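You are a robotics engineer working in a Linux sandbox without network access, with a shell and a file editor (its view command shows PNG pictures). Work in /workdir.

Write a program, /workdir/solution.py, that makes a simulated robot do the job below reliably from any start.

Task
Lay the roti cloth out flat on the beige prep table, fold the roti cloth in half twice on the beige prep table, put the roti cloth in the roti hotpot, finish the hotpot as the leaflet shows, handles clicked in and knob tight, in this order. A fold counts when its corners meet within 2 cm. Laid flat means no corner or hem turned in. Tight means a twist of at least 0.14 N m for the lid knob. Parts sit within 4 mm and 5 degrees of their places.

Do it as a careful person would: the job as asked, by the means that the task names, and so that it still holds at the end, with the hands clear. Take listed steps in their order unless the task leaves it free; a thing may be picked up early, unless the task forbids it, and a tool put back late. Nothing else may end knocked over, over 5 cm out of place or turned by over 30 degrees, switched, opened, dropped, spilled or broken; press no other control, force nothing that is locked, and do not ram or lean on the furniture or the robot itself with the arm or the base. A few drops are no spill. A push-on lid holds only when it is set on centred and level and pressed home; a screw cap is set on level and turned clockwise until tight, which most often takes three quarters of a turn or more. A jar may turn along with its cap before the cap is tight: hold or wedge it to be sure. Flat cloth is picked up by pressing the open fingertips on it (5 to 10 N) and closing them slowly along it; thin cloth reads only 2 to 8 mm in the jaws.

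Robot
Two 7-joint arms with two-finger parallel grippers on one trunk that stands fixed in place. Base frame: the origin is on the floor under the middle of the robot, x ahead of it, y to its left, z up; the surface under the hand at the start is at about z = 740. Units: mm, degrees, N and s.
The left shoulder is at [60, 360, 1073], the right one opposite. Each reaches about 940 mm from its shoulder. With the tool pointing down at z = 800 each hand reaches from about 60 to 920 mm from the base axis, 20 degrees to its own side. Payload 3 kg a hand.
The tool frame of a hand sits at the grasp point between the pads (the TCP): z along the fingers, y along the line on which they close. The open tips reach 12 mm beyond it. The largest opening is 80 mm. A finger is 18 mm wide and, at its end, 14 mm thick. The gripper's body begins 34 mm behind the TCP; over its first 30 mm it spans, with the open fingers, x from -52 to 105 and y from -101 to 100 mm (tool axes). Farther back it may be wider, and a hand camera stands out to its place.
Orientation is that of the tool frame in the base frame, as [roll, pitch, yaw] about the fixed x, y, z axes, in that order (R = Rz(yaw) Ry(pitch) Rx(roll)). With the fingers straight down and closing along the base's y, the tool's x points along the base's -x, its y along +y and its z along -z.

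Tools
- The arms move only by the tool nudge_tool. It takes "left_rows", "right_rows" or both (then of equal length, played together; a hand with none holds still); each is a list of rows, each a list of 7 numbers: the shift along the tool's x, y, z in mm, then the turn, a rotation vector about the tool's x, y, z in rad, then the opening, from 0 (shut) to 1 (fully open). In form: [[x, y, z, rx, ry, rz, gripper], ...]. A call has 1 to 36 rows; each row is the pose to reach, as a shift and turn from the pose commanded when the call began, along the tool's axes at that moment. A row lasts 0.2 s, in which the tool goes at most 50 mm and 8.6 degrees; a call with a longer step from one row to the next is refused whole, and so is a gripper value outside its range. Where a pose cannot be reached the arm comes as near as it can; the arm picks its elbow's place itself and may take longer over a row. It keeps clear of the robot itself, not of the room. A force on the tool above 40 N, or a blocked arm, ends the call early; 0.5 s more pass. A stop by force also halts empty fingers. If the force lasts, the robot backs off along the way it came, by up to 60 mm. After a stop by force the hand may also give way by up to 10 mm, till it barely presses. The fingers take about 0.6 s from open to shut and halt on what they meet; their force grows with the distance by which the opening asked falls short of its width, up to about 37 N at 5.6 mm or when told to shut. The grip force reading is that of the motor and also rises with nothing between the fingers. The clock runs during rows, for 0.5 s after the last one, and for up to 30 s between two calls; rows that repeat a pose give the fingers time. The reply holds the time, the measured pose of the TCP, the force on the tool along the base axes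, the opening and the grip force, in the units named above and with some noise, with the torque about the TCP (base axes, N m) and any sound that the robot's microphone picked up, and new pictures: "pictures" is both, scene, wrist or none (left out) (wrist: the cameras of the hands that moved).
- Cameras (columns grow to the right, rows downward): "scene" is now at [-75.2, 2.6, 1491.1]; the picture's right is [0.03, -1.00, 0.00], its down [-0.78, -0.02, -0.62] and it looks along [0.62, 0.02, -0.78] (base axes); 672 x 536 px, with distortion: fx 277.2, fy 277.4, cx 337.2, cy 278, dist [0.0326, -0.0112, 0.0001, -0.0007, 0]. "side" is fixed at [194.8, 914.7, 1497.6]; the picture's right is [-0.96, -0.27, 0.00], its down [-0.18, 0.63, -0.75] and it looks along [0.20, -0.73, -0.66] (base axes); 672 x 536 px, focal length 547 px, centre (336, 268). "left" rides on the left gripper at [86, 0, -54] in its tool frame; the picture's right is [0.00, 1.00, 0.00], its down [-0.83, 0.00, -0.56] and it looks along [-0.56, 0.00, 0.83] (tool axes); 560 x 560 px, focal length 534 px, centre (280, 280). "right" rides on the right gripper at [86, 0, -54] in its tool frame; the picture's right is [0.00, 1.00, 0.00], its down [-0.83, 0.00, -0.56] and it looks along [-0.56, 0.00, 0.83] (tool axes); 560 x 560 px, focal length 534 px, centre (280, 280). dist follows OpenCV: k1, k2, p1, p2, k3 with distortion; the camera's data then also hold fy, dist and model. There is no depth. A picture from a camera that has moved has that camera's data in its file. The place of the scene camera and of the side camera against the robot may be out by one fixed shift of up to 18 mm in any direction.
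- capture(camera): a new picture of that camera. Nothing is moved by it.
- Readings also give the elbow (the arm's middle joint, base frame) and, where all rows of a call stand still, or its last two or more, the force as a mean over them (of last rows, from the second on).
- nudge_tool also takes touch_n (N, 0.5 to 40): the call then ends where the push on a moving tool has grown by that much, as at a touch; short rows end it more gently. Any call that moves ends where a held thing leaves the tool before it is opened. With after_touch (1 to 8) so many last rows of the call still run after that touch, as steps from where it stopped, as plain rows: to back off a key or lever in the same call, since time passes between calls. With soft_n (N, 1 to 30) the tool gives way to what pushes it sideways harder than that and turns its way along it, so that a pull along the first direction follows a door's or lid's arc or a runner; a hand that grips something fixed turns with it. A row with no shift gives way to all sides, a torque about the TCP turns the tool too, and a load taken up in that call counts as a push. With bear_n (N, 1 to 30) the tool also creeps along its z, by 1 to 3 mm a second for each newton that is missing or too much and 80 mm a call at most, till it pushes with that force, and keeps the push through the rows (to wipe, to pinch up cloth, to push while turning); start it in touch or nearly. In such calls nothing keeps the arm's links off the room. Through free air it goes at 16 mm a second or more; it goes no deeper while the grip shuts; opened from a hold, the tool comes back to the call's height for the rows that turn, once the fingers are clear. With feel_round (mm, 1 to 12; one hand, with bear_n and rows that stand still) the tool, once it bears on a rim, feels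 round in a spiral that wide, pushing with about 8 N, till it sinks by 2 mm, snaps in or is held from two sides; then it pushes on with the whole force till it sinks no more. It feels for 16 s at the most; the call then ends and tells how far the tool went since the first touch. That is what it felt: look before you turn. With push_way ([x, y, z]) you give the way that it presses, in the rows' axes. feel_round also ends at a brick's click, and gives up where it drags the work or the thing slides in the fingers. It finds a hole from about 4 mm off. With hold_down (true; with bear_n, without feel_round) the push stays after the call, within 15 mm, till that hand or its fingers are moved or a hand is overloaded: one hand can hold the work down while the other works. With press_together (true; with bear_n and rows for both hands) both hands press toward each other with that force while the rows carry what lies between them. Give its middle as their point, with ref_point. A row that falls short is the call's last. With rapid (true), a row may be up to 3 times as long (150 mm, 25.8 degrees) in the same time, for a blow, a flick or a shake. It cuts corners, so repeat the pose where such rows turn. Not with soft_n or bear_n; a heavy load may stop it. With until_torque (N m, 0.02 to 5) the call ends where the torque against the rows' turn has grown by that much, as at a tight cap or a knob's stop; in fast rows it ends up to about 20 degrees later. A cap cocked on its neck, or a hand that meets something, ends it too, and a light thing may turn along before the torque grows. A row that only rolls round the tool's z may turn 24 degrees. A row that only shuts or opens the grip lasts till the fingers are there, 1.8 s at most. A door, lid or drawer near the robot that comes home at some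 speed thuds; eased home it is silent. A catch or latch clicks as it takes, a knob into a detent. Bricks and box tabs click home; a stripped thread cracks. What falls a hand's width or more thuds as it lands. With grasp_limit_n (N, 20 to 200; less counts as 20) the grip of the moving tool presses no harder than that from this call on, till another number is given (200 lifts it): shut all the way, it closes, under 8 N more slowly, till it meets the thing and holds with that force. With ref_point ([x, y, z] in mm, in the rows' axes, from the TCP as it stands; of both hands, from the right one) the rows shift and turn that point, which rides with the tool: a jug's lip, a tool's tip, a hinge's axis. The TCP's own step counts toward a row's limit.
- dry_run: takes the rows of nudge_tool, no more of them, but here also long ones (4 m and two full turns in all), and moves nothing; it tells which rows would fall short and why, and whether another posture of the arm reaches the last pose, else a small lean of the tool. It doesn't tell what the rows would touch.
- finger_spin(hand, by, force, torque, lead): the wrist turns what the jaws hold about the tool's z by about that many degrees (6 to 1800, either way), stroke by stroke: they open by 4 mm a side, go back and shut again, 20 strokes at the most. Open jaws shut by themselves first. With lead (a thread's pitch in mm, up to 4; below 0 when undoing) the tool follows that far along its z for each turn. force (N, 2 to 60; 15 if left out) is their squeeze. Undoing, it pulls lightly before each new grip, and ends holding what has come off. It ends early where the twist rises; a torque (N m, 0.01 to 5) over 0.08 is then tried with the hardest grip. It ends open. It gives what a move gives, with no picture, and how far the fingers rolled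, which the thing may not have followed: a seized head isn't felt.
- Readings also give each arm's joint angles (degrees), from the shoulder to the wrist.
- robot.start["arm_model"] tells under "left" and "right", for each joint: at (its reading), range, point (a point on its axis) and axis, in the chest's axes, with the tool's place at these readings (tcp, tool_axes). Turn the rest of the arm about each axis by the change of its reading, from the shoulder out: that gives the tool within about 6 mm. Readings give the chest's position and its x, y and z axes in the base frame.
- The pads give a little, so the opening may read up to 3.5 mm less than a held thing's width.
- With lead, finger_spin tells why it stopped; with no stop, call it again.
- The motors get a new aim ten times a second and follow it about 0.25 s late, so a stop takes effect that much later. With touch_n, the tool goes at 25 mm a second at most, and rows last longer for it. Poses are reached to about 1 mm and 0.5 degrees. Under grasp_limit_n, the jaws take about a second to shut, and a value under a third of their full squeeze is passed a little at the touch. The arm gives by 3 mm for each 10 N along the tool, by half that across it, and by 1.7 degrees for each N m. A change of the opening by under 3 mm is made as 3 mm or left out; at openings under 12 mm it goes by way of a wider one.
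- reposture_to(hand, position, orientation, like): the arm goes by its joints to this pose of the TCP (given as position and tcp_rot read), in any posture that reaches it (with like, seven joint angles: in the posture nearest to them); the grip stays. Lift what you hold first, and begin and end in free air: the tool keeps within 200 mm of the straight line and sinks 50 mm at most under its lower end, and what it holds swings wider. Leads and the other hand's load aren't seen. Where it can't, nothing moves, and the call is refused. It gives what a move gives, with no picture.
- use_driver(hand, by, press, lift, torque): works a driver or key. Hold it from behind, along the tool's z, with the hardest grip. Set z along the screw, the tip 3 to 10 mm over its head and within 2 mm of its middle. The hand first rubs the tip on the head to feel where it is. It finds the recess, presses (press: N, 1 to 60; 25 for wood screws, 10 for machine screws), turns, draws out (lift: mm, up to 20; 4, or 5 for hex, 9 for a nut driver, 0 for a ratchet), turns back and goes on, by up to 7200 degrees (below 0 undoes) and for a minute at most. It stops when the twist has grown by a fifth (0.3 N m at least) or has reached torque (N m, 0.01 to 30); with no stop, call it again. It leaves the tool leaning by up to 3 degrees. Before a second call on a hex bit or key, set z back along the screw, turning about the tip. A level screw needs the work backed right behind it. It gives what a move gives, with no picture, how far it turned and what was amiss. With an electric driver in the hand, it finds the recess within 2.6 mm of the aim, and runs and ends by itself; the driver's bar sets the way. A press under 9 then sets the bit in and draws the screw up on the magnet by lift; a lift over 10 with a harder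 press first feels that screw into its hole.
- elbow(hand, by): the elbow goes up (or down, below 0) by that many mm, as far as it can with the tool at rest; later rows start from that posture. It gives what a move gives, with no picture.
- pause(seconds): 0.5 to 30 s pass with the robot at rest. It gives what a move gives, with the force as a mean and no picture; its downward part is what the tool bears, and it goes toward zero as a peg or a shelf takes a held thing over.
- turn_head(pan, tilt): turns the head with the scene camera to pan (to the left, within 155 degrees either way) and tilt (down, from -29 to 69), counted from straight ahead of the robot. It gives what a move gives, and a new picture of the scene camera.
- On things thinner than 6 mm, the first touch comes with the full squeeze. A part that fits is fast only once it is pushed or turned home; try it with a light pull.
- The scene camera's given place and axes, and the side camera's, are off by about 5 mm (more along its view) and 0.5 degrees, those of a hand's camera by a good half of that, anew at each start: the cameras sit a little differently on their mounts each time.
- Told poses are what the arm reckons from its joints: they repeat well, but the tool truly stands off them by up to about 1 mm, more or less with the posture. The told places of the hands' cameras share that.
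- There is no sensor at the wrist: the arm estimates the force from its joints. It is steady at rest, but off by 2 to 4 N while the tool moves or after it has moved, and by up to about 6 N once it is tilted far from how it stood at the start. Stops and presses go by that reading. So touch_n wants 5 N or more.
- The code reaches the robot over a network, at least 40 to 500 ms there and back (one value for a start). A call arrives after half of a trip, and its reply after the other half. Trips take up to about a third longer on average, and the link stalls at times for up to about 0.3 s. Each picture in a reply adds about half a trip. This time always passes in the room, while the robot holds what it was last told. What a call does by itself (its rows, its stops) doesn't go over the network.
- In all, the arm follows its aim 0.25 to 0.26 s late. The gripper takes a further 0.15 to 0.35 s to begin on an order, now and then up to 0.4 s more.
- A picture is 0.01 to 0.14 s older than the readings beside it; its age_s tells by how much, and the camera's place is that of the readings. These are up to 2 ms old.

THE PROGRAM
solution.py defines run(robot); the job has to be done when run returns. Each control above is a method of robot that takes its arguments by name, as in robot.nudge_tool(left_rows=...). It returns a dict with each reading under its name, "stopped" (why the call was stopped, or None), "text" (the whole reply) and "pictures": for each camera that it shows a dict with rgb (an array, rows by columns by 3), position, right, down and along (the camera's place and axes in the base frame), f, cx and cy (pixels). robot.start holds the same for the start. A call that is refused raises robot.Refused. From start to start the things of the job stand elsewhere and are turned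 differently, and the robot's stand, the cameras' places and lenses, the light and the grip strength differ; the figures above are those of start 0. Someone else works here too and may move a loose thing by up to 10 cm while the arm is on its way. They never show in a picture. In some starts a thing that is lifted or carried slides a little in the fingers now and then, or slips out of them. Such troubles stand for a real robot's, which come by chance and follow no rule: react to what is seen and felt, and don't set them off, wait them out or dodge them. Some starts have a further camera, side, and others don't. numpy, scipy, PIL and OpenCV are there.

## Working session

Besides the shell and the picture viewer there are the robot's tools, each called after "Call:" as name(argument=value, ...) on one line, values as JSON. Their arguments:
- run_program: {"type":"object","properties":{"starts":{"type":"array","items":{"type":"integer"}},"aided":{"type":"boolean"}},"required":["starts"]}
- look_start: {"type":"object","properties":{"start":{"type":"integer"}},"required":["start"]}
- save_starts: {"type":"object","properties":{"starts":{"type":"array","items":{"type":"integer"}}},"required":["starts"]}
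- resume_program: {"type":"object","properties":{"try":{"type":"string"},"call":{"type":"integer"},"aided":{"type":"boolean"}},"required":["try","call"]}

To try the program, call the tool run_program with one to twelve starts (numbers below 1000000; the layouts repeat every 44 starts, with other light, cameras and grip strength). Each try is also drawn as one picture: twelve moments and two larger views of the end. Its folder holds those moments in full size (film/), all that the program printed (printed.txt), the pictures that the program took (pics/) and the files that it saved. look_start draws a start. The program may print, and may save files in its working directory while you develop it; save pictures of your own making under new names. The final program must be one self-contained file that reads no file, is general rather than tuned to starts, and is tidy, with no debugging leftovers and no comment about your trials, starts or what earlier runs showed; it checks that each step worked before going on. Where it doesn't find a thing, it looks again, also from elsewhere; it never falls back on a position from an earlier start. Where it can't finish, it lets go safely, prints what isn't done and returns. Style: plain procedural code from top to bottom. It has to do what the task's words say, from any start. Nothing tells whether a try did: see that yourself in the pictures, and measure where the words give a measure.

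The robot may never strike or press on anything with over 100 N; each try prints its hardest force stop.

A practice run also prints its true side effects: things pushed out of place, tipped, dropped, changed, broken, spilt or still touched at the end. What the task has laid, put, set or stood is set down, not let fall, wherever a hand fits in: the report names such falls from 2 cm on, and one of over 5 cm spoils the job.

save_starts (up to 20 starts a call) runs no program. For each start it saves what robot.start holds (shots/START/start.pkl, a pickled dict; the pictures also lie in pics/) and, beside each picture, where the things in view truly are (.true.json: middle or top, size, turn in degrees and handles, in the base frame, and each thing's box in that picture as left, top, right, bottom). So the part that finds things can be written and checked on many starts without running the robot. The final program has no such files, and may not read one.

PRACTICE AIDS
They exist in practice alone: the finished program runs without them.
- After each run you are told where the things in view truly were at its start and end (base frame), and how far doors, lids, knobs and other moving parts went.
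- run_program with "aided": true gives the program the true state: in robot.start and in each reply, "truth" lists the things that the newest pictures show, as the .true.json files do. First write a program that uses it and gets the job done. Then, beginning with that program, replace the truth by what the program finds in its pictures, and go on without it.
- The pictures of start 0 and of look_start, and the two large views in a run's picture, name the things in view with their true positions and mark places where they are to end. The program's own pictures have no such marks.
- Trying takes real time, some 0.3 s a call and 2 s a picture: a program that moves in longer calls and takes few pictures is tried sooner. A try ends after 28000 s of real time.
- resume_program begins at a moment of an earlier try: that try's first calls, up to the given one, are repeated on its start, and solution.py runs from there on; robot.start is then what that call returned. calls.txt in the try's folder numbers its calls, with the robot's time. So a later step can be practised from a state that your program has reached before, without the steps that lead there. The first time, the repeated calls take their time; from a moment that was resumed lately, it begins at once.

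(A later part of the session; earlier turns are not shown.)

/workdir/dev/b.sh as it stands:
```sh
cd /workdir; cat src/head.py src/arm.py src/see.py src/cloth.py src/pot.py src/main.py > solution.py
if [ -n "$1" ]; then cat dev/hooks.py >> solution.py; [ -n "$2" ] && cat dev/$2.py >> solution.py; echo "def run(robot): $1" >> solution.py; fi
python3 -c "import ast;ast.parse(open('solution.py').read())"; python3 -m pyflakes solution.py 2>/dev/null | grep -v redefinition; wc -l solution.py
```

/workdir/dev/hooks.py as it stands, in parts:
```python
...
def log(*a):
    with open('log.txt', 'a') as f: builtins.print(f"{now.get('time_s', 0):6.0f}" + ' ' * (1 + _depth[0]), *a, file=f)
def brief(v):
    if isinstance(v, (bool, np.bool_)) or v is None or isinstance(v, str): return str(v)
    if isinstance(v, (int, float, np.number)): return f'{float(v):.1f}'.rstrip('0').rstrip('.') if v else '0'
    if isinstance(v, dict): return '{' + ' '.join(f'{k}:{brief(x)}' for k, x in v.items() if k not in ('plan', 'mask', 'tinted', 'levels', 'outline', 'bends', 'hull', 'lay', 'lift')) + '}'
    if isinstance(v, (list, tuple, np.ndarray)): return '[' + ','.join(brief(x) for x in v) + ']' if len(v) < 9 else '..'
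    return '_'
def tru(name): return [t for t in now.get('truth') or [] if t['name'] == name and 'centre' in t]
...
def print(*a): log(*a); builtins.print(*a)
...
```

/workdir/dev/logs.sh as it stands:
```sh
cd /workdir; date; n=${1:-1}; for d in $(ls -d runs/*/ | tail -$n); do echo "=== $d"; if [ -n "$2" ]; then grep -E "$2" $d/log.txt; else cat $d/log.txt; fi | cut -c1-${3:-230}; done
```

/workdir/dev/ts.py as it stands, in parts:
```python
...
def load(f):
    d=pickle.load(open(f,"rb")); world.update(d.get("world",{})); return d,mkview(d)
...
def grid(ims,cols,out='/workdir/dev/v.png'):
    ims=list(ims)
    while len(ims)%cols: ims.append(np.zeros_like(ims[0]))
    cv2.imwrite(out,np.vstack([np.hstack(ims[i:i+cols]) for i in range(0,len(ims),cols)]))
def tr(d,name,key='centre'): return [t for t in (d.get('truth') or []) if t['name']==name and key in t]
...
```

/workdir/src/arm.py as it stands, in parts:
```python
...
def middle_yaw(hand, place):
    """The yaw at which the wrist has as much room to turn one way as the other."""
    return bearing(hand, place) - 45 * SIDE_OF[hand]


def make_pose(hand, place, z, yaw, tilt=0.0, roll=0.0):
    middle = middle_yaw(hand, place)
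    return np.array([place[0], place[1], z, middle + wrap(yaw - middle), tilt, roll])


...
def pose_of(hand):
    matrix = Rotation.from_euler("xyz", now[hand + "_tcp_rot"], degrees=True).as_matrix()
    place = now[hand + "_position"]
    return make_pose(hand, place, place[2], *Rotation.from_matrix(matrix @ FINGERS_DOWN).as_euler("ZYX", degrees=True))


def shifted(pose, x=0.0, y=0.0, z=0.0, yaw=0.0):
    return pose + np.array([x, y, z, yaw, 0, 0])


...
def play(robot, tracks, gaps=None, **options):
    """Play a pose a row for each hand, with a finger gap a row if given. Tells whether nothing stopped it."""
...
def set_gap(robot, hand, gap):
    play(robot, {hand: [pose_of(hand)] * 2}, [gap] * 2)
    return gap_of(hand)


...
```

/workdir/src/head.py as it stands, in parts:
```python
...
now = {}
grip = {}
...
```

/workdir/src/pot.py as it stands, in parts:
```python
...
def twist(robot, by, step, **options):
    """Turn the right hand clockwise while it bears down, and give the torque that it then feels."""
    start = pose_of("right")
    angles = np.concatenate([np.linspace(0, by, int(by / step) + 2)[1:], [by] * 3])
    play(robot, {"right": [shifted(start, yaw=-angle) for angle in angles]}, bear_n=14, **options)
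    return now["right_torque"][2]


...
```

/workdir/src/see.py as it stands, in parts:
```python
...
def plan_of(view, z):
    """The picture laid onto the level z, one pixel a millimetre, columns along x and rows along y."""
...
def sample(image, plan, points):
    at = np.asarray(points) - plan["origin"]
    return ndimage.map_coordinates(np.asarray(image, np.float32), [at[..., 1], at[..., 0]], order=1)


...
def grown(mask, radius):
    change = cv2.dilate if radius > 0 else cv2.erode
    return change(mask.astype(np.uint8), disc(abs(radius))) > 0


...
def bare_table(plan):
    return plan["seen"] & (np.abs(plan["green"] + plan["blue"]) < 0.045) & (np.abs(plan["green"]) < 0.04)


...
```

```bash
cd /workdir; for d in runs/066_*; do echo "== $d"; grep -E "SLIP|LOST|GiveUp|!!|SHORT|Trace|MOVED" $d/log.txt | grep -v "heard: snap" | grep -vE "MOVED (handle|ot lid|d knob) \[[0-9,.-]*,(81[234]|82[012]|84[0-9])\]" | cut -c1-210; done
```

```text
== runs/066_start1
    78  MOVE SHORT {'right': ('[719.8,-150,892.1,88.8,-0.1,-0.1]', '[722.3,-148.7,907,89.3,-0.1,-0.5]', '[16.4,36.5,1.5,92.7,-1,50.7,-70.6]')}
   212    !! stopped in row 8 (right hand): the torque grew by the amount asked; the commanded pose is now the measured one (call 125)
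   224   !! stopped in row 15 (right hand): the force on the tool passed its limit at 40 N (the readings are from after the stop); the commanded pose is now the measured one (call 131)
   250    !! stopped in row 8 (right hand): the force on the tool passed its limit at 40 N (the readings are from after the stop); the commanded pose is now the measured one (call 141)
   256    !! stopped in row 4 (right hand): the force on the tool passed its limit at 40 N (the readings are from after the stop); the commanded pose is now the measured one (call 143)
   259    !! stopped in row 3 (right hand): the force on the tool passed its limit at 40 N (the readings are from after the stop); the commanded pose is now the measured one (call 145)
   267    !! stopped in row 7 (right hand): the torque grew by the amount asked; the commanded pose is now the measured one (call 149)
   270    !! stopped in row 3 (right hand): the force on the tool passed its limit at 40 N (the readings are from after the stop); the commanded pose is now the measured one (call 150)
   275    !! stopped in row 4 (right hand): the force on the tool passed its limit at 40 N (the readings are from after the stop); the commanded pose is now the measured one (call 153)
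   283    !! stopped in row 9 (right hand): the force on the tool passed its limit at 40 N (the readings are from after the stop); the commanded pose is now the measured one (call 157)
   291    !! stopped in row 3 (right hand): the force on the tool passed its limit at 40 N (the readings are from after the stop); the commanded pose is now the measured one (call 161)
   299  GiveUp the knob doesn't come tight
== runs/066_start10
    80  MOVE SHORT {'right': ('[688.3,-76.5,892.7,81,-0.2,-0.1]', '[689.3,-75.6,906.4,81.5,-0.2,-0.6]', '[25.9,35.9,-2,93.7,1.7,50.3,-57.7]')}
   179    !! stopped in row 2 (right hand): the torque grew by the amount asked; the commanded pose is now the measured one (call 109)
   214   !! stopped in row 1 (right hand): the force on the tool passed its limit at 40 N (the readings are from after the stop); the commanded pose is now the measured one (call 124)
   229   !! stopped in row 4 (right hand): the force on the tool passed its limit at 40 N (the readings are from after the stop); the commanded pose is now the measured one (call 131)
   270  GiveUp the knob doesn't come tight
   274  MOVE SHORT {'right': ('[543.3,-64.8,896.1,227.5,0,-0]', '[400,-330,1020,90,0,0]', '[102.7,98.5,-97.7,117.2,94,100.7,118.9]')}
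== runs/066_start12
    86  MOVE SHORT {'right': ('[664.3,-130.9,896.3,63.2,0.1,-0.4]', '[665.9,-130.4,908.6,63.2,-0.3,-0.2]', '[26.7,28.9,-6.4,105.3,3.7,45.9,-44.7]')}
   103    W  gap 25.3 MOVED ot lid [509,-560,758] by 94 yaw 173.0 tilt 0 hand [552,-644,809]
   168    !! stopped in row 10 (right hand): it sank and bears again, or is held from two sides; the commanded pose is now the measured one (call 114)
   231    !! stopped in row 6 (right hand): the torque grew by the amount asked; the commanded pose is now the measured one (call 139)
   242   !! stopped in row 13 (right hand): the force on the tool passed its limit at 40 N (the readings are from after the stop); the commanded pose is now the measured one (call 145)
   247    !! stopped in row 3 (right hand): the torque grew by the amount asked; the commanded pose is now the measured one (call 147)
   258   !! stopped in row 12 (right hand): the force on the tool passed its limit at 40 N (the readings are from after the stop); the commanded pose is now the measured one (call 153)
   280   !! stopped in row 1 (right hand): the force on the tool passed its limit at 40 N (the readings are from after the stop); the commanded pose is now the measured one (call 162)
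   281    !! stopped in row 3 (right hand): the torque grew by the amount asked; the commanded pose is now the measured one (call 163)
   297    !! stopped in row 4 (right hand): the torque grew by the amount asked; the commanded pose is now the measured one (call 171)
   315  GiveUp the knob doesn't come tight
== runs/066_start13
   207    !! stopped in row 9 (right hand): the torque grew by the amount asked; the commanded pose is now the measured one (call 120)
   226    !! stopped in row 7 (right hand): the torque grew by the amount asked; the commanded pose is now the measured one (call 128)
   243    !! stopped in row 6 (right hand): the torque grew by the amount asked; the commanded pose is now the measured one (call 136)
   258    !! stopped in row 4 (right hand): the torque grew by the amount asked; the commanded pose is now the measured one (call 144)
== runs/066_start14
    46  W  gap 11.5 HELD handle [3,0,23] yaw -0 tilt 6 MOVED hotpot [530,-102,775] by 4 yaw 129.0 tilt 0 hand [643,-5,848]
    72  !! stopped in row 4 (right hand): the held thing left the tool; the commanded pose is now the measured one (call 60)
    86  LOST {'name': 'hotpot handle', 'centre': [548.0, -400.0, 778.0], 'size': [68.0, 14.0, 62.0], 'yaw': -90.0, 'tilt': 0, 'foot_top_z': [747.0, 809.0]}
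   147  GiveUp the lid doesn't sink into the pot
   268    !! stopped in row 2 (right hand): the torque grew by the amount asked; the commanded pose is now the measured one (call 153)
   271    !! stopped in row 3 (right hand): the force on the tool passed its limit at 40 N (the readings are from after the stop); the commanded pose is now the measured one (call 155)
   281   !! stopped in row 1 (right hand): the force on the tool passed its limit at 40 N (the readings are from after the stop); the commanded pose is now the measured one (call 160)
   282    !! stopped in row 5 (right hand): the torque grew by the amount asked; the commanded pose is now the measured one (call 161)
   298    !! stopped in row 3 (right hand): the force on the tool passed its limit at 40 N (the readings are from after the stop); the commanded pose is now the measured one (call 169)
   312   !! stopped in row 1 (right hand): the force on the tool passed its limit at 40 N (the readings are from after the stop); the commanded pose is now the measured one (call 176)
   313    !! stopped in row 3 (right hand): the torque grew by the amount asked; the commanded pose is now the measured one (call 177)
   326   !! stopped in row 1 (right hand): the force on the tool passed its limit at 40 N (the readings are from after the stop); the commanded pose is now the measured one (call 184)
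   327  GiveUp the knob doesn't come tight
   329  Traceback (most recent call last):
    raise GiveUp("the knob doesn't come tight")
<run_path>.GiveUp: the knob doesn't come tight
Traceback (most recent call last):
== runs/066_start15
    80  MOVE SHORT {'right': ('[632.5,-167.9,895.2,77.4,-0.1,0.2]', '[634.8,-167.5,907.5,77.4,0,0]', '[38.6,24.3,-20.9,115,12.7,42.9,-67.3]')}
   198    !! stopped in row 4 (right hand): the torque grew by the amount asked; the commanded pose is now the measured one (call 117)
   214    !! stopped in row 2 (right hand): the torque grew by the amount asked; the commanded pose is now the measured one (call 125)
   229    !! stopped in row 10 (right hand): the held thing left the tool; the commanded pose is now the measured one (call 133)
   236    !! stopped in row 3 (right hand): the force on the tool passed its limit at 40 N (the readings are from after the stop); the commanded pose is now the measured one (call 136)
   246    !! stopped in row 8 (right hand): the force on the tool passed its limit at 40 N (the readings are from after the stop); the commanded pose is now the measured one (call 141)
   282    !! stopped in row 9 (right hand): the torque grew by the amount asked; the commanded pose is now the measured one (call 157)
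   302  GiveUp the knob doesn't come tight
   306  Traceback (most recent call last):
    raise GiveUp("the knob doesn't come tight")
<run_path>.GiveUp: the knob doesn't come tight
Traceback (most recent call last):
== runs/066_start17
   178  GiveUp the knob doesn't go onto the stud
== runs/066_start3
    94  MOVE SHORT {'right': ('[760,-57.8,892.4,79.6,0,0.1]', '[761.5,-56.6,908.1,80.1,0,-0.4]', '[12.1,52.3,17.4,66.9,-15.4,63,-49.4]')}
   253   !! stopped in row 5 (right hand): the force on the tool passed its limit at 40 N (the readings are from after the stop); the commanded pose is now the measured one (call 125)
   257    !! stopped in row 2 (right hand): the torque grew by the amount asked; the commanded pose is now the measured one (call 127)
   273    !! stopped in row 3 (right hand): the torque grew by the amount asked; the commanded pose is now the measured one (call 135)
   290    !! stopped in row 3 (right hand): the torque grew by the amount asked; the commanded pose is now the measured one (call 143)
   303  Traceback (most recent call last):
    out.append(f"MOVED {name[-6:]} {brief(c)} by {min(np.linalg.norm(c - o) for o in _last[name]):.0f} yaw {t['yaw']} tilt {t.get('tilt')} hand {brief(P[:3].round())}")
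== runs/066_start4
    46  MOVE SHORT {'right': ('[602.1,-95.5,894.5,91.5,-0.4,-0]', '[604,-94.3,906.7,92,-0.4,-0.4]', '[37,23.1,-11.5,115.6,7.2,41.9,-70.4]')}
   204    !! stopped in row 9 (right hand): the torque grew by the amount asked; the commanded pose is now the measured one (call 125)
   219   !! stopped in row 1 (right hand): the force on the tool passed its limit at 40 N (the readings are from after the stop); the commanded pose is now the measured one (call 132)
   221    !! stopped in row 8 (right hand): the force on the tool passed its limit at 40 N (the readings are from after the stop); the commanded pose is now the measured one (call 133)
   251   !! stopped in row 7 (right hand): the force on the tool passed its limit at 40 N (the readings are from after the stop); the commanded pose is now the measured one (call 147)
   261   !! stopped in row 6 (right hand): the force on the tool passed its limit at 40 N (the readings are from after the stop); the commanded pose is now the measured one (call 155)
   276  GiveUp the knob doesn't come tight
== runs/066_start5
   158  GiveUp the lid doesn't sink into the pot
   272    !! stopped in row 4 (right hand): the torque grew by the amount asked; the commanded pose is now the measured one (call 126)
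== runs/066_start7
    55  MOVE SHORT {'right': ('[562.1,134.1,893.8,174.1,0.1,0]', '[563.1,135.8,906.8,174.1,0.1,0]', '[28.6,40.3,19.7,88.7,-15.8,53.7,-120.7]')}
   150    !! stopped in row 10 (right hand): it sank and bears again, or is held from two sides; the commanded pose is now the measured one (call 100)
   210    !! stopped in row 8 (right hand): the torque grew by the amount asked; the commanded pose is now the measured one (call 125)
   228    !! stopped in row 10 (right hand): the torque grew by the amount asked; the commanded pose is now the measured one (call 133)
   248    !! stopped in row 6 (right hand): the torque grew by the amount asked; the commanded pose is now the measured one (call 141)
   265    !! stopped in row 3 (right hand): the torque grew by the amount asked; the commanded pose is now the measured one (call 149)
   280   !! stopped in row 1 (right hand): the force on the tool passed its limit at 40 N (the readings are from after the stop); the commanded pose is now the measured one (call 156)
   301  GiveUp the knob doesn't come tight
   304  Traceback (most recent call last):
    raise GiveUp("the knob doesn't come tight")
<run_path>.GiveUp: the knob doesn't come tight
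Traceback (most recent call last):
== runs/066_start8
    53  MOVE SHORT {'right': ('[578.9,107.1,893.3,131.6,0,-0.2]', '[580.3,108.2,906.9,131.6,0,-0.2]', '[36,37.6,7.2,91.1,-5.7,51.5,-86.4]')}
   100   !! stopped in row 5 (right hand): the held thing left the tool; the commanded pose is now the measured one (call 79)
   116   LOST {'name': 'hotpot lid', 'centre': [516.0, -588.0, 758.0], 'size': [264.0, 264.0, 36.0], 'yaw': 147.0, 'tilt': 0, 'foot_top_z': [740.0, 776.0]}
   204    !! stopped in row 7 (right hand): the torque grew by the amount asked; the commanded pose is now the measured one (call 125)
   241    !! stopped in row 2 (right hand): the torque grew by the amount asked; the commanded pose is now the measured one (call 141)
   294    !! stopped in row 5 (right hand): the torque grew by the amount asked; the commanded pose is now the measured one (call 165)
   311    !! stopped in row 7 (right hand): the torque grew by the amount asked; the commanded pose is now the measured one (call 173)
   318    !! stopped in row 5 (right hand): the force on the tool passed its limit at 40 N (the readings are from after the stop); the commanded pose is now the measured one (call 176)
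   329  GiveUp the knob doesn't come tight
   332  Traceback (most recent call last):
    raise GiveUp("the knob doesn't come tight")
<run_path>.GiveUp: the knob doesn't come tight
Traceback (most recent call last):
```

```bash
cd /workdir; python3 - <<'E'
import re,glob
for d in sorted(glob.glob('runs/066_*'),key=lambda d:int(d.split('start')[1])):
    s=open(d+'/log.txt').read(); k=s[s.rindex('fit_knob'):]
    print(d[9:],'press',re.findall(r'press_down (\d+).*\n(?:.*!!.*\n)*.*-> ([\d.]+)',s))
    print('    held',' '.join(dict.fromkeys(re.sub('yaw -?0 |tilt 0','',m[0][0]+m[1]) for m in re.findall(r'HELD (handle|ot lid|d knob) (\S+ yaw \S+ tilt \d+)',s)))[:330])
    print('    torque',' '.join(('|' if a=='250' else '')+b for a,b in re.findall(r'twist (\d+).*\n(?:.*!!.*\n)*.*-> (\S+)',k))[:200])
E
sed -n '/fit_knob/,$p' runs/066_start10/log.txt | grep -E "#|take|MOVED" | cut -c1-150
```

```text
start1 press [('24', '836.6'), ('24', '836.2'), ('8', '842.3'), ('8', '856.9')]
    held h[-1,-1,23]  h[-1,-1,24] tilt 1 h[-1,-1,24]  h[-1,0,24]  o[-1,1,21] yaw 22  o[-1,0,22] yaw 22  o[0,0,21] yaw 22  d[1,0,10] yaw -89 
    torque |0 -0.1 -0.1 -0.1 -0.1 |-0.1 0 0 0 0 |-0.1 0.1 0.1 0 -0 |-0 -0 0.1 0.1 -0 |-0 0.1 0.1 0.1 0.1 |0 0.2 -0 0.1 -0 |-0 0 0.1 0.1 -0 |0 0.1 0.1 0.1 -0.1
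start3 press [('24', '837.1'), ('24', '837.4'), ('8', '844.4'), ('10', '841.6'), ('8', '857.2')]
    held h[1,1,24] tilt 1 h[1,0,25] tilt 1 h[1,1,25] tilt 1 o[0,0,21] yaw 8  o[0,0,20] yaw 8  o[1,0,21] yaw 10  d[1,0,10] yaw 80 
    torque 
start4 press [('24', '836.2'), ('24', '837.2'), ('8', '842.5'), ('8', '857.1')]
    held h[-1,1,23]  h[0,0,24] tilt 1 h[1,0,24]  h[1,0,24] tilt 1 o[0,0,21] yaw 79  o[0,0,22] yaw 79  o[0,-1,21] yaw 79  d[-1,1,10] yaw -72 
    torque |0.1 0.1 0.1 0.1 -0 |0.1 0 0.1 0 0 |-0 0 0.1 0 0 |0 0.1 0.1 0 0.1 |-0.1 0.2 0.1 0.2 0.2 |0.1 0 0.1 0.2 -0 |0 0.1 0.2 0 0 |-0.1 -0.1 -0 -0.1 -0
start5 press [('24', '836.7'), ('24', '836.8'), ('8', '846.8'), ('10', '845.8'), ('8', '857.4')]
    held h[-1,0,24]  h[0,1,23] tilt 1 h[1,1,24]  h[0,1,24]  o[0,0,21] yaw -5  o[1,0,22] yaw -5  o[1,0,26] yaw -9 tilt 1 d[1,0,10] yaw 83 
    torque |0.1 0.2 0 0.1 0.1 |0.1 0 0.1 0.2 0.1 |0.2 0 0 0.1 0.1 |0.2 0.2 0.2 0.3 0.2
start7 press [('24', '836.3'), ('24', '837.7'), ('8', '842.6'), ('8', '856.3')]
    held h[0,0,24]  h[0,-1,23]  h[0,-1,24]  h[1,0,25] tilt 1 o[-1,0,21] yaw 20  o[-1,0,21] yaw 18  o[0,0,21] yaw 19 tilt 1 d[1,0,9] yaw -90 
    torque 
start8 press [('24', '836.1'), ('24', '837.6'), ('8', '842.7'), ('8', '857')]
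    held h[0,0,24]  h[1,0,24] tilt 1 h[-2,0,24]  h[-1,0,25] tilt 1 o[-1,0,21] yaw -51  o[0,1,21] yaw -51  o[0,0,22] yaw -51  o[0,1,21] yaw -50  d[1,-1,10] yaw 65 
    torque 
start10 press [('24', '836.5'), ('24', '835.9'), ('8', '842.1'), ('8', '857.2')]
    held h[0,-1,24] tilt 1 h[-1,-1,23] tilt 1 h[-1,-1,23]  h[0,0,23] tilt 1 o[-1,-1,21] yaw -15  o[-1,0,21] yaw -15  o[0,0,21] yaw -15  d[1,0,10] yaw -87 
    torque |-0.1 -0 -0.1 -0.2 -0 |0.1 -0.2 -0.1 -0.2 0.1 |0 -0.1 -0 -0.1 -0.1 |-0.1 0.1 0 -0.1 -0.1 |-0.1 -0.1 -0.1 -0.1 -0.1 |-0.1 -0.1 -0.1 -0.1 -0.1 |-0 -0.1 -0.1 -0.1 -0.1 |0 -0 0.1 0.1 0.1
start12 press [('24', '836.8'), ('24', '838.1'), ('8', '841.9'), ('8', '856.8')]
    held h[-1,1,24] tilt 1 h[-2,0,24] tilt 1 h[-1,0,25]  h[0,0,24]  o[1,0,21] yaw -28  o[0,0,21] yaw -28  o[1,0,22] yaw -27  d[0,0,9] yaw -80 
    torque |0 0 -0 -0.1 0.1 |-0.1 -0 0 0.2 0 |0 0 0.1 -0 -0.1 |-0 0 0 0.1 0.1 |0.2 0.2 0.2 0.1 -0 |0.1 0.1 0 0.1 0.1 |-0.1 0.1 -0 -0.1 0 |0.1 -0 -0.1 0.2 0.1
start13 press [('24', '837.1'), ('24', '836.5'), ('8', '842.5'), ('8', '859.5')]
    held h[0,0,25] tilt 1 h[-1,1,24] tilt 1 h[0,0,23] tilt 1 h[-1,0,23] tilt 1 o[1,-1,22] yaw -34  o[1,0,21] yaw -34  o[1,0,21] yaw -34 tilt 1 d[1,0,12] yaw -75 
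    torque |0 0.1 0.1 0.1 0.1 |0 0.1 0.1 0 -0 |0.2 0.1 0.2 0.1 0.1 |0.1 0.1 0.1 0.1 0.1 |0 0 0.2 0.1 0.2 |0.1 0.3 0.5 0.5 0.4
start14 press [('24', '846.1'), ('26', '835.4'), ('24', '836.9'), ('8', '845.2'), ('10', '844.2'), ('8', '857.1')]
    held h[1,0,24] tilt 1 h[1,1,24] tilt 1 h[3,0,23] tilt 6 h[0,-1,24] tilt 1 h[0,0,24] tilt 1 o[0,-1,21] yaw 14  o[-1,-1,21] yaw 14  o[0,0,24] yaw 14  d[1,0,9] yaw -90 
    torque 
start15 press [('24', '837'), ('24', '836.8'), ('8', '842.6'), ('8', '856.3')]
    held h[-1,0,24] tilt 1 h[0,0,25]  h[-1,0,25]  o[1,-1,21] yaw 86  o[1,0,21] yaw 86  o[0,0,22] yaw 87 tilt 1 d[1,1,9] yaw -80 
    torque 
start17 press [('24', '836.7'), ('24', '836.7'), ('8', '841.9'), ('8', '860.4')]
    held h[0,0,24]  h[0,0,24] tilt 1 h[1,0,24] yaw -1  o[1,-1,21] yaw 6  o[1,0,21] yaw 6  o[1,0,20] yaw 7  d[0,0,13] yaw -75 
    torque 
   121   #16 lid {centre:[539.9,-55] radius:106.3} ('err', '[-1.1,0]', 178.0)
   121   take lid knob _ [410.9,-355.4] 773 768 60 35 _ (call 89)
   125    #17 lid knob {centre:[411.3,-355.3] size:[29.7,29.4] heading:50} ('err', '[-0.7,0.7]', -87.0)
   273  W  gap 60.0 MOVED handle [766,-125,813] by 91 yaw -92.0 tilt 0 hand [544,-62,896] MOVED handle [468,-114,813] by 109 yaw -92.0 tilt 0 hand [54
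```

```bash
cd /workdir; grep -l "finger_spin\|until_torque" dev/*.py; cat dev/a3.py | cut -c1-220; grep -n "finger_spin" dev/a[12].py | cut -c1-200; sed -n '/fit_knob/,$p' runs/066_start10/log.txt | grep -vE "^ *[0-9]+ +twist 7" | sed 's/; the commanded.*(call/ (call/' | cut -c1-110 | head -42
```

```text
dev/a1.py
dev/a2.py
def tx(): print('   >>',' | '.join(l for l in now['text'].split('\n') if not l.startswith(('left_','right_','time_s','chest','head','right joints'))))
def roll(robot,h,by,step,gap,hold=2,**kw):
    n=int(np.ceil(abs(by)/step))
    rows=[[0,0,0,0,0,np.radians(by*(k+1)/n),gap/80] for k in range(n)]+[[0,0,0,0,0,np.radians(by),gap/80]]*hold
    t=now['time_s']; nudge(robot,h,rows,**kw); print(f'roll {by} {now["time_s"]-t:.1f}s T={now[h+"_torque"]} yaw={pose_of(h)[3]:.1f} F={now[h+"_ft_force"]}'); 
    if 'heard' in now['text'] or now['stopped']: tx()
def run(robot):
    begin(robot); h='right'; st(h); print(now['right_torque'],now['right_joint angles'])
    def kn(): 
        snap(robot,h); print([(t['name'],t['centre'],t['yaw']) for t in now['truth'] if t['name'] in('lid knob','hotpot lid','roti hotpot') and 'centre' in t])
    for k in range(14):
        roll(robot,h,10,4,0,hold=8); kn()
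    move(robot,{h:[at_height(pose_of(h),950)]},gaps={h:60})
dev/a1.py:50:        note(robot.finger_spin(hand=h,by=1200,force=20,torque=0.22,lead=1.0)); st(h,f'spun {now["time_s"]-t:.1f}'); tx()
   114  fit_knob (call 86)
   121   #16 lid {centre:[539.9,-55] radius:106.3} ('err', '[-1.1,0]', 178.0)
   121   take lid knob _ [410.9,-355.4] 773 768 60 35 _ (call 89)
   125    #17 lid knob {centre:[411.3,-355.3] size:[29.7,29.4] heading:50} ('err', '[-0.7,0.7]', -87.0)
   133    -> [411.3,-355.3] gaps 80.0 35.0
   140   W  gap 35.0 HELD d knob [1,0,10] yaw -87 tilt 0
   140   press_down 8 (call 99)
   158    -> 857.2 gaps 80.0 35.0
   158   twist 250 23 (call 100)
   165    -> -0.1 gaps 80.0 35.0
   167    -> -0 gaps 80.0 35.0
   168    -> -0.1 gaps 80.0 35.0
   170    -> -0.2 gaps 80.0 35.0
   171    -> -0 gaps 80.0 35.0
   179   twist 250 23 (call 108)
   179    !! stopped in row 2 (right hand): the torque grew by the amount asked (call 109)
   180    -> 0.1 gaps 80.0 35.1
   182    -> -0.2 gaps 80.0 35.1
   184    -> -0.1 gaps 80.0 35.1
   185    -> -0.2 gaps 80.0 35.1
   187    -> 0.1 gaps 80.0 35.1
   195   twist 250 23 (call 116)
   201    -> 0 gaps 80.0 35.0
   203    -> -0.1 gaps 80.0 35.0
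   204    -> -0 gaps 80.0 35.0
   206    -> -0.1 gaps 80.0 35.0
   208    -> -0.1 gaps 80.0 35.0
   214   !! stopped in row 1 (right hand): the force on the tool passed its limit at 40 N (the readings are fr
   215   twist 250 23 (call 124)
   221    -> -0.1 gaps 80.0 0.0
   222    -> 0.1 gaps 80.0 0.0
   224    -> 0 gaps 80.0 0.0
   226    -> -0.1 gaps 80.0 0.0
   227    -> -0.1 gaps 80.0 0.0
   229   !! stopped in row 4 (right hand): the force on the tool passed its limit at 40 N (the readings are fr
   232   twist 250 23 (call 132)
   234    -> -0.1 gaps 80.0 0.0
   235    -> -0.1 gaps 80.0 0.0
   236    -> -0.1 gaps 80.0 0.0
   237    -> -0.1 gaps 80.0 0.0
   238    -> -0.1 gaps 80.0 0.0
   243   twist 250 23 (call 140)
```

```bash
cd /workdir; sed -n '/^def run/,$p' dev/a2.py | cut -c1-200; cat > dev/x5.py <<'E'
def st(robot, note, look=True):
    a = (brief(pose_of('right')), brief(now['right_ft_force']), now['right_torque'][2], now['right_finger_gap'], str(now['stopped'])[:40])
    if look: now.update(robot.capture(camera='scene'))
    log(note, *a, *[(brief(t['centre']), t['yaw']) for n in ('lid knob', 'hotpot lid', 'roti hotpot') for t in tru(n)])
def knob_test(robot):
    grip['right'] = 0; st(robot, 'start'); c = pose_of('right')[:2]; middle = middle_yaw('right', c)
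    for _ in range(2):
        twist(robot, 250, 23, until_torque=0.25); st(robot, 'twist')
        [twist(robot, 7, 4) for _ in range(4)]; st(robot, 'small')
        height = pose_of("right")[2]
        set_gap(robot, "right", 50); st(robot, 'open')
        back = make_pose("right", c, height + 1, middle + 140)
        start = pose_of("right")
        play(robot, {"right": [shifted(start, z=height + 1 - start[2], yaw=angle) for angle in np.linspace(0, back[3] - start[3], 15)]}); st(robot, 'back')
        set_gap(robot, "right", 0); st(robot, 'shut')
E
sh dev/b.sh "dev(robot, knob_test)" x5
```

```text
def run(robot):
    begin(robot); h='right'; st(h); print(now['right_torque'],now['right_joint angles'])
    def kn(): 
        snap(robot,h); print([(t['name'],t['centre'],t['yaw']) for t in now['truth'] if t['name'] in('lid knob','hotpot lid','roti hotpot') and 'centre' in t])
    nudge(robot,h,still(50,2)); roll(robot,h,-220,23,50)
    for k in range(3):
        nudge(robot,h,still(0,1)); roll(robot,h,320,23,0,bear_n=15,until_torque=0.15); kn()
        nudge(robot,h,still(50,1)); roll(robot,h,-320,23,50)
    nudge(robot,h,still(0,1))
    for k in range(14):
        roll(robot,h,15,4,0,bear_n=15); kn()
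        if abs(now['right_torque'][2])>0.6: break
    move(robot,{h:[at_height(pose_of(h),950)]},gaps={h:60})
1210 solution.py
```

Call:
resume_program(try="066_start10", call=100, aided=true)

```text
start 10: the program ran to its end; ended at 201 s after 27 calls; force stops 0; side effects: hotpot knob is still touched; picture: runs/067_start10/film.png
truly, at the start (base frame, mm): roti cloth middle [548.0, 149.0, 754.0], its own corners [[430.0, 142.0, 741.0], [539.0, 191.0, 741.0], [687.0, 211.0, 741.0], [540.0, 94.0, 741.0]], 36% lying open; beige prep table top [695.0, -130.0, 740.0], turned -90.0 degrees; roti hotpot top [540.0, -53.0, 752.0], turned -99.0 degrees; roti hotpot middle [540.0, -53.0, 775.0], turned -99.0 degrees; hotpot lid middle [486.0, -624.0, 758.0], turned 178.0 degrees; lid knob middle [412.0, -356.0, 758.0], turned -87.0 degrees; hotpot handle middle [460.0, -353.0, 778.0], turned -87.0 degrees; hotpot handle middle [523.0, -350.0, 778.0], turned -87.0 degrees; handle tray middle [472.0, -352.0, 750.0], turned -87.0 degrees
truly, at the end (base frame, mm): roti cloth middle [548.0, 149.0, 754.0], its own corners [[430.0, 142.0, 741.0], [539.0, 191.0, 741.0], [687.0, 211.0, 741.0], [538.0, 87.0, 741.0]], 36% lying open; beige prep table top [695.0, -130.0, 740.0], turned -90.0 degrees; roti hotpot top [542.0, -56.0, 752.0], turned -99.0 degrees; roti hotpot middle [542.0, -56.0, 775.0], turned -99.0 degrees; hotpot lid middle [542.0, -58.0, 821.0], turned -173.0 degrees; lid knob middle [542.0, -58.0, 846.0], turned -65.0 degrees; hotpot handle middle [689.0, -80.0, 813.0], turned -100.0 degrees; hotpot handle middle [394.0, -32.0, 813.0], turned -99.0 degrees; hotpot leaflet middle [843.0, -2.0, 873.0], turned -89.0 degrees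; handle tray middle [472.0, -352.0, 750.0], turned -87.0 degrees
```

```bash
cd /workdir; sh dev/logs.sh 1 "" 220 | grep -vE "twist [0-9]+ [0-9]+ \(call|->"
```

```text
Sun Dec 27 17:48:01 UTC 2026
=== runs/067_start10/
   158  start [541.1,-57.9,857.4,216.5,0.1,0] [2.9,2.6,7.7] -0.16 35.0 None ('[542,-57,848]', 130.0) ('[542,-57,821]', -172.0) ('[541,-55,775]', -99.0)
   166  twist [542,-57.9,856.3,-32.3,-0.1,-0.3] [2.4,0.6,13.2] -0.1 35.0 None ('[542,-58,847]', -118.0) ('[542,-58,821]', -172.0) ('[541,-55,775]', -99.0)
   173  small [541.6,-58.1,856.2,-60.2,0.1,-0.1] [0.9,0.9,14.3] -0.1 35.0 None ('[542,-58,847]', -146.0) ('[542,-58,821]', -172.0) ('[541,-55,775]', -99.0)
   175  open [541.7,-58.1,856.1,-60.2,0.1,-0.2] [0.1,-0.5,0.1] -0.1 50.0 None ('[542,-58,847]', -146.0) ('[542,-58,821]', -172.0) ('[541,-55,775]', -99.0)
   179  back [539.9,-59.1,851.5,217.4,0,-0.1] [-0.4,1.2,0.9] -0.19 50.0 None ('[542,-58,847]', -146.0) ('[542,-58,821]', -172.0) ('[541,-55,775]', -99.0)
   181  shut [540.3,-59,851.4,217,0,-0.1] [0.4,0.4,0.9] -0.1 35.1 None ('[542,-58,847]', -146.0) ('[542,-58,821]', -172.0) ('[542,-56,775]', -99.0)
   186  twist [542.6,-59.2,850.5,-33.1,-0.1,-0.1] [3,-3.2,15.3] 0.02 35.1 None ('[542,-58,846]', -36.0) ('[542,-58,821]', -172.0) ('[542,-56,775]', -99.0)
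   192  small [542,-59.7,850.3,-61.3,0.3,0.2] [0.4,-1.8,14.3] -0.03 35.1 None ('[542,-58,846]', -65.0) ('[542,-58,821]', -172.0) ('[542,-56,775]', -99.0)
   194  open [542,-59.8,850.3,-61.4,0.4,0.2] [1,0.7,0.7] 0.0 50.2 None ('[542,-58,846]', -65.0) ('[542,-58,821]', -173.0) ('[542,-56,775]', -99.0)
   198  back [540.6,-58.7,845.1,217.8,0,0.7] [-1,1,1.6] -0.17 50.2 None ('[542,-58,846]', -65.0) ('[542,-58,821]', -173.0) ('[542,-56,775]', -99.0)
   200  shut [540.2,-58.7,844.9,217.4,0,0.7] [-0.6,1.1,1.4] -0.04 34.2 None ('[542,-58,846]', -65.0) ('[542,-58,821]', -173.0) ('[542,-56,775]', -99.0)
   200  END cpu 2 {left:[0,0,0] right:[0,0,0]}
```

```bash
cd /workdir; cat > dev/t9.py <<'E'
exec(open('/workdir/dev/ts.py').read().split("if __name__")[0])
import re
ims=[]
for dd in sorted(glob.glob('/workdir/runs/066_*'),key=lambda d:int(d.split('start')[1])):
    s=open(dd+'/log.txt').read()
    n=int(re.findall(r'#(\d+) handle \{',s)[0]); d,v=load(glob.glob(f'{dd}/{n:03d}_*.pkl')[0]); out=[]
    for name,z in (('hotpot handle',809),('lid knob',773)):
        p=plan_of(v,z); t=min(tr(d,name),key=lambda t:np.linalg.norm(t['centre'][:2]-v['aim'])); tb=bare_table(p)
        pts=np.array(t['centre'][:2])+np.random.uniform(-2,2,(20,2))
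        out.append([round(float(sample(p[k],p,pts).mean()-(np.median(p[k][tb]) if k=='light' else 0)),3) for k in('green','blue','light')])
    print(dd[-7:],out,'table',np.exp(np.median(p['light'][tb])).round(),'sd',[round(float(cv2.GaussianBlur(p[k],(0,0),1.5)[grown(tb,-6)].std()),3) for k in('green','blue')],re.findall(r'lid \{\S+ radius:(\S+)\}',s))
    n=int(re.findall(r'#(\d+) hotpot',s)[-1]); d,v=load(glob.glob(f'{dd}/{n:03d}_*.pkl')[0]); ims.append(cv2.resize(v['rgb'][...,::-1],None,fx=.45,fy=.45,interpolation=cv2.INTER_AREA))
grid(ims,6)
E
python3 dev/t9.py
```

```text
_start1 [[-0.004, -0.028, 0.255], [0.001, -0.02, 0.194]] table 173.0 sd [0.003, 0.005] ['106.8', '106.8']
_start3 [[-0.004, -0.028, 0.183], [-0.006, -0.034, 0.084]] table 175.0 sd [0.003, 0.004] ['106.9', '107']
_start4 [[-0.0, -0.019, 0.213], [0.007, -0.003, 0.255]] table 141.0 sd [0.004, 0.007] ['107.3', '107.2']
_start5 [[-0.002, -0.033, 0.161], [0.003, -0.011, 0.21]] table 195.0 sd [0.003, 0.004] ['106.6', '106.7']
_start7 [[-0.0, -0.028, 0.278], [-0.004, -0.029, 0.157]] table 143.0 sd [0.004, 0.005] ['106.6', '106.7']
_start8 [[-0.0, -0.028, 0.224], [-0.0, -0.01, 0.203]] table 153.0 sd [0.004, 0.006] ['106.8', '106.8']
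start10 [[0.007, -0.02, 0.18], [0.006, -0.011, 0.208]] table 125.0 sd [0.006, 0.006] ['106.4', '106.3']
start12 [[-0.002, -0.023, 0.223], [0.003, -0.008, 0.251]] table 123.0 sd [0.005, 0.007] ['106.7', '106.7', '106.7']
start13 [[0.004, -0.029, 0.021], [-0.001, -0.02, 0.103]] table 145.0 sd [0.003, 0.007] ['106.6', '106.6']
start14 [[0.003, -0.012, 0.239], [0.004, -0.008, 0.203]] table 116.0 sd [0.005, 0.007] ['107.2', '107.2']
start15 [[0.003, -0.024, 0.243], [0.012, -0.021, 0.288]] table 166.0 sd [0.004, 0.006] ['106.6', '106.6']
start17 [[0.012, -0.017, 0.222], [0.025, 0.009, 0.291]] table 175.0 sd [0.003, 0.005] ['106.8', '107']
```

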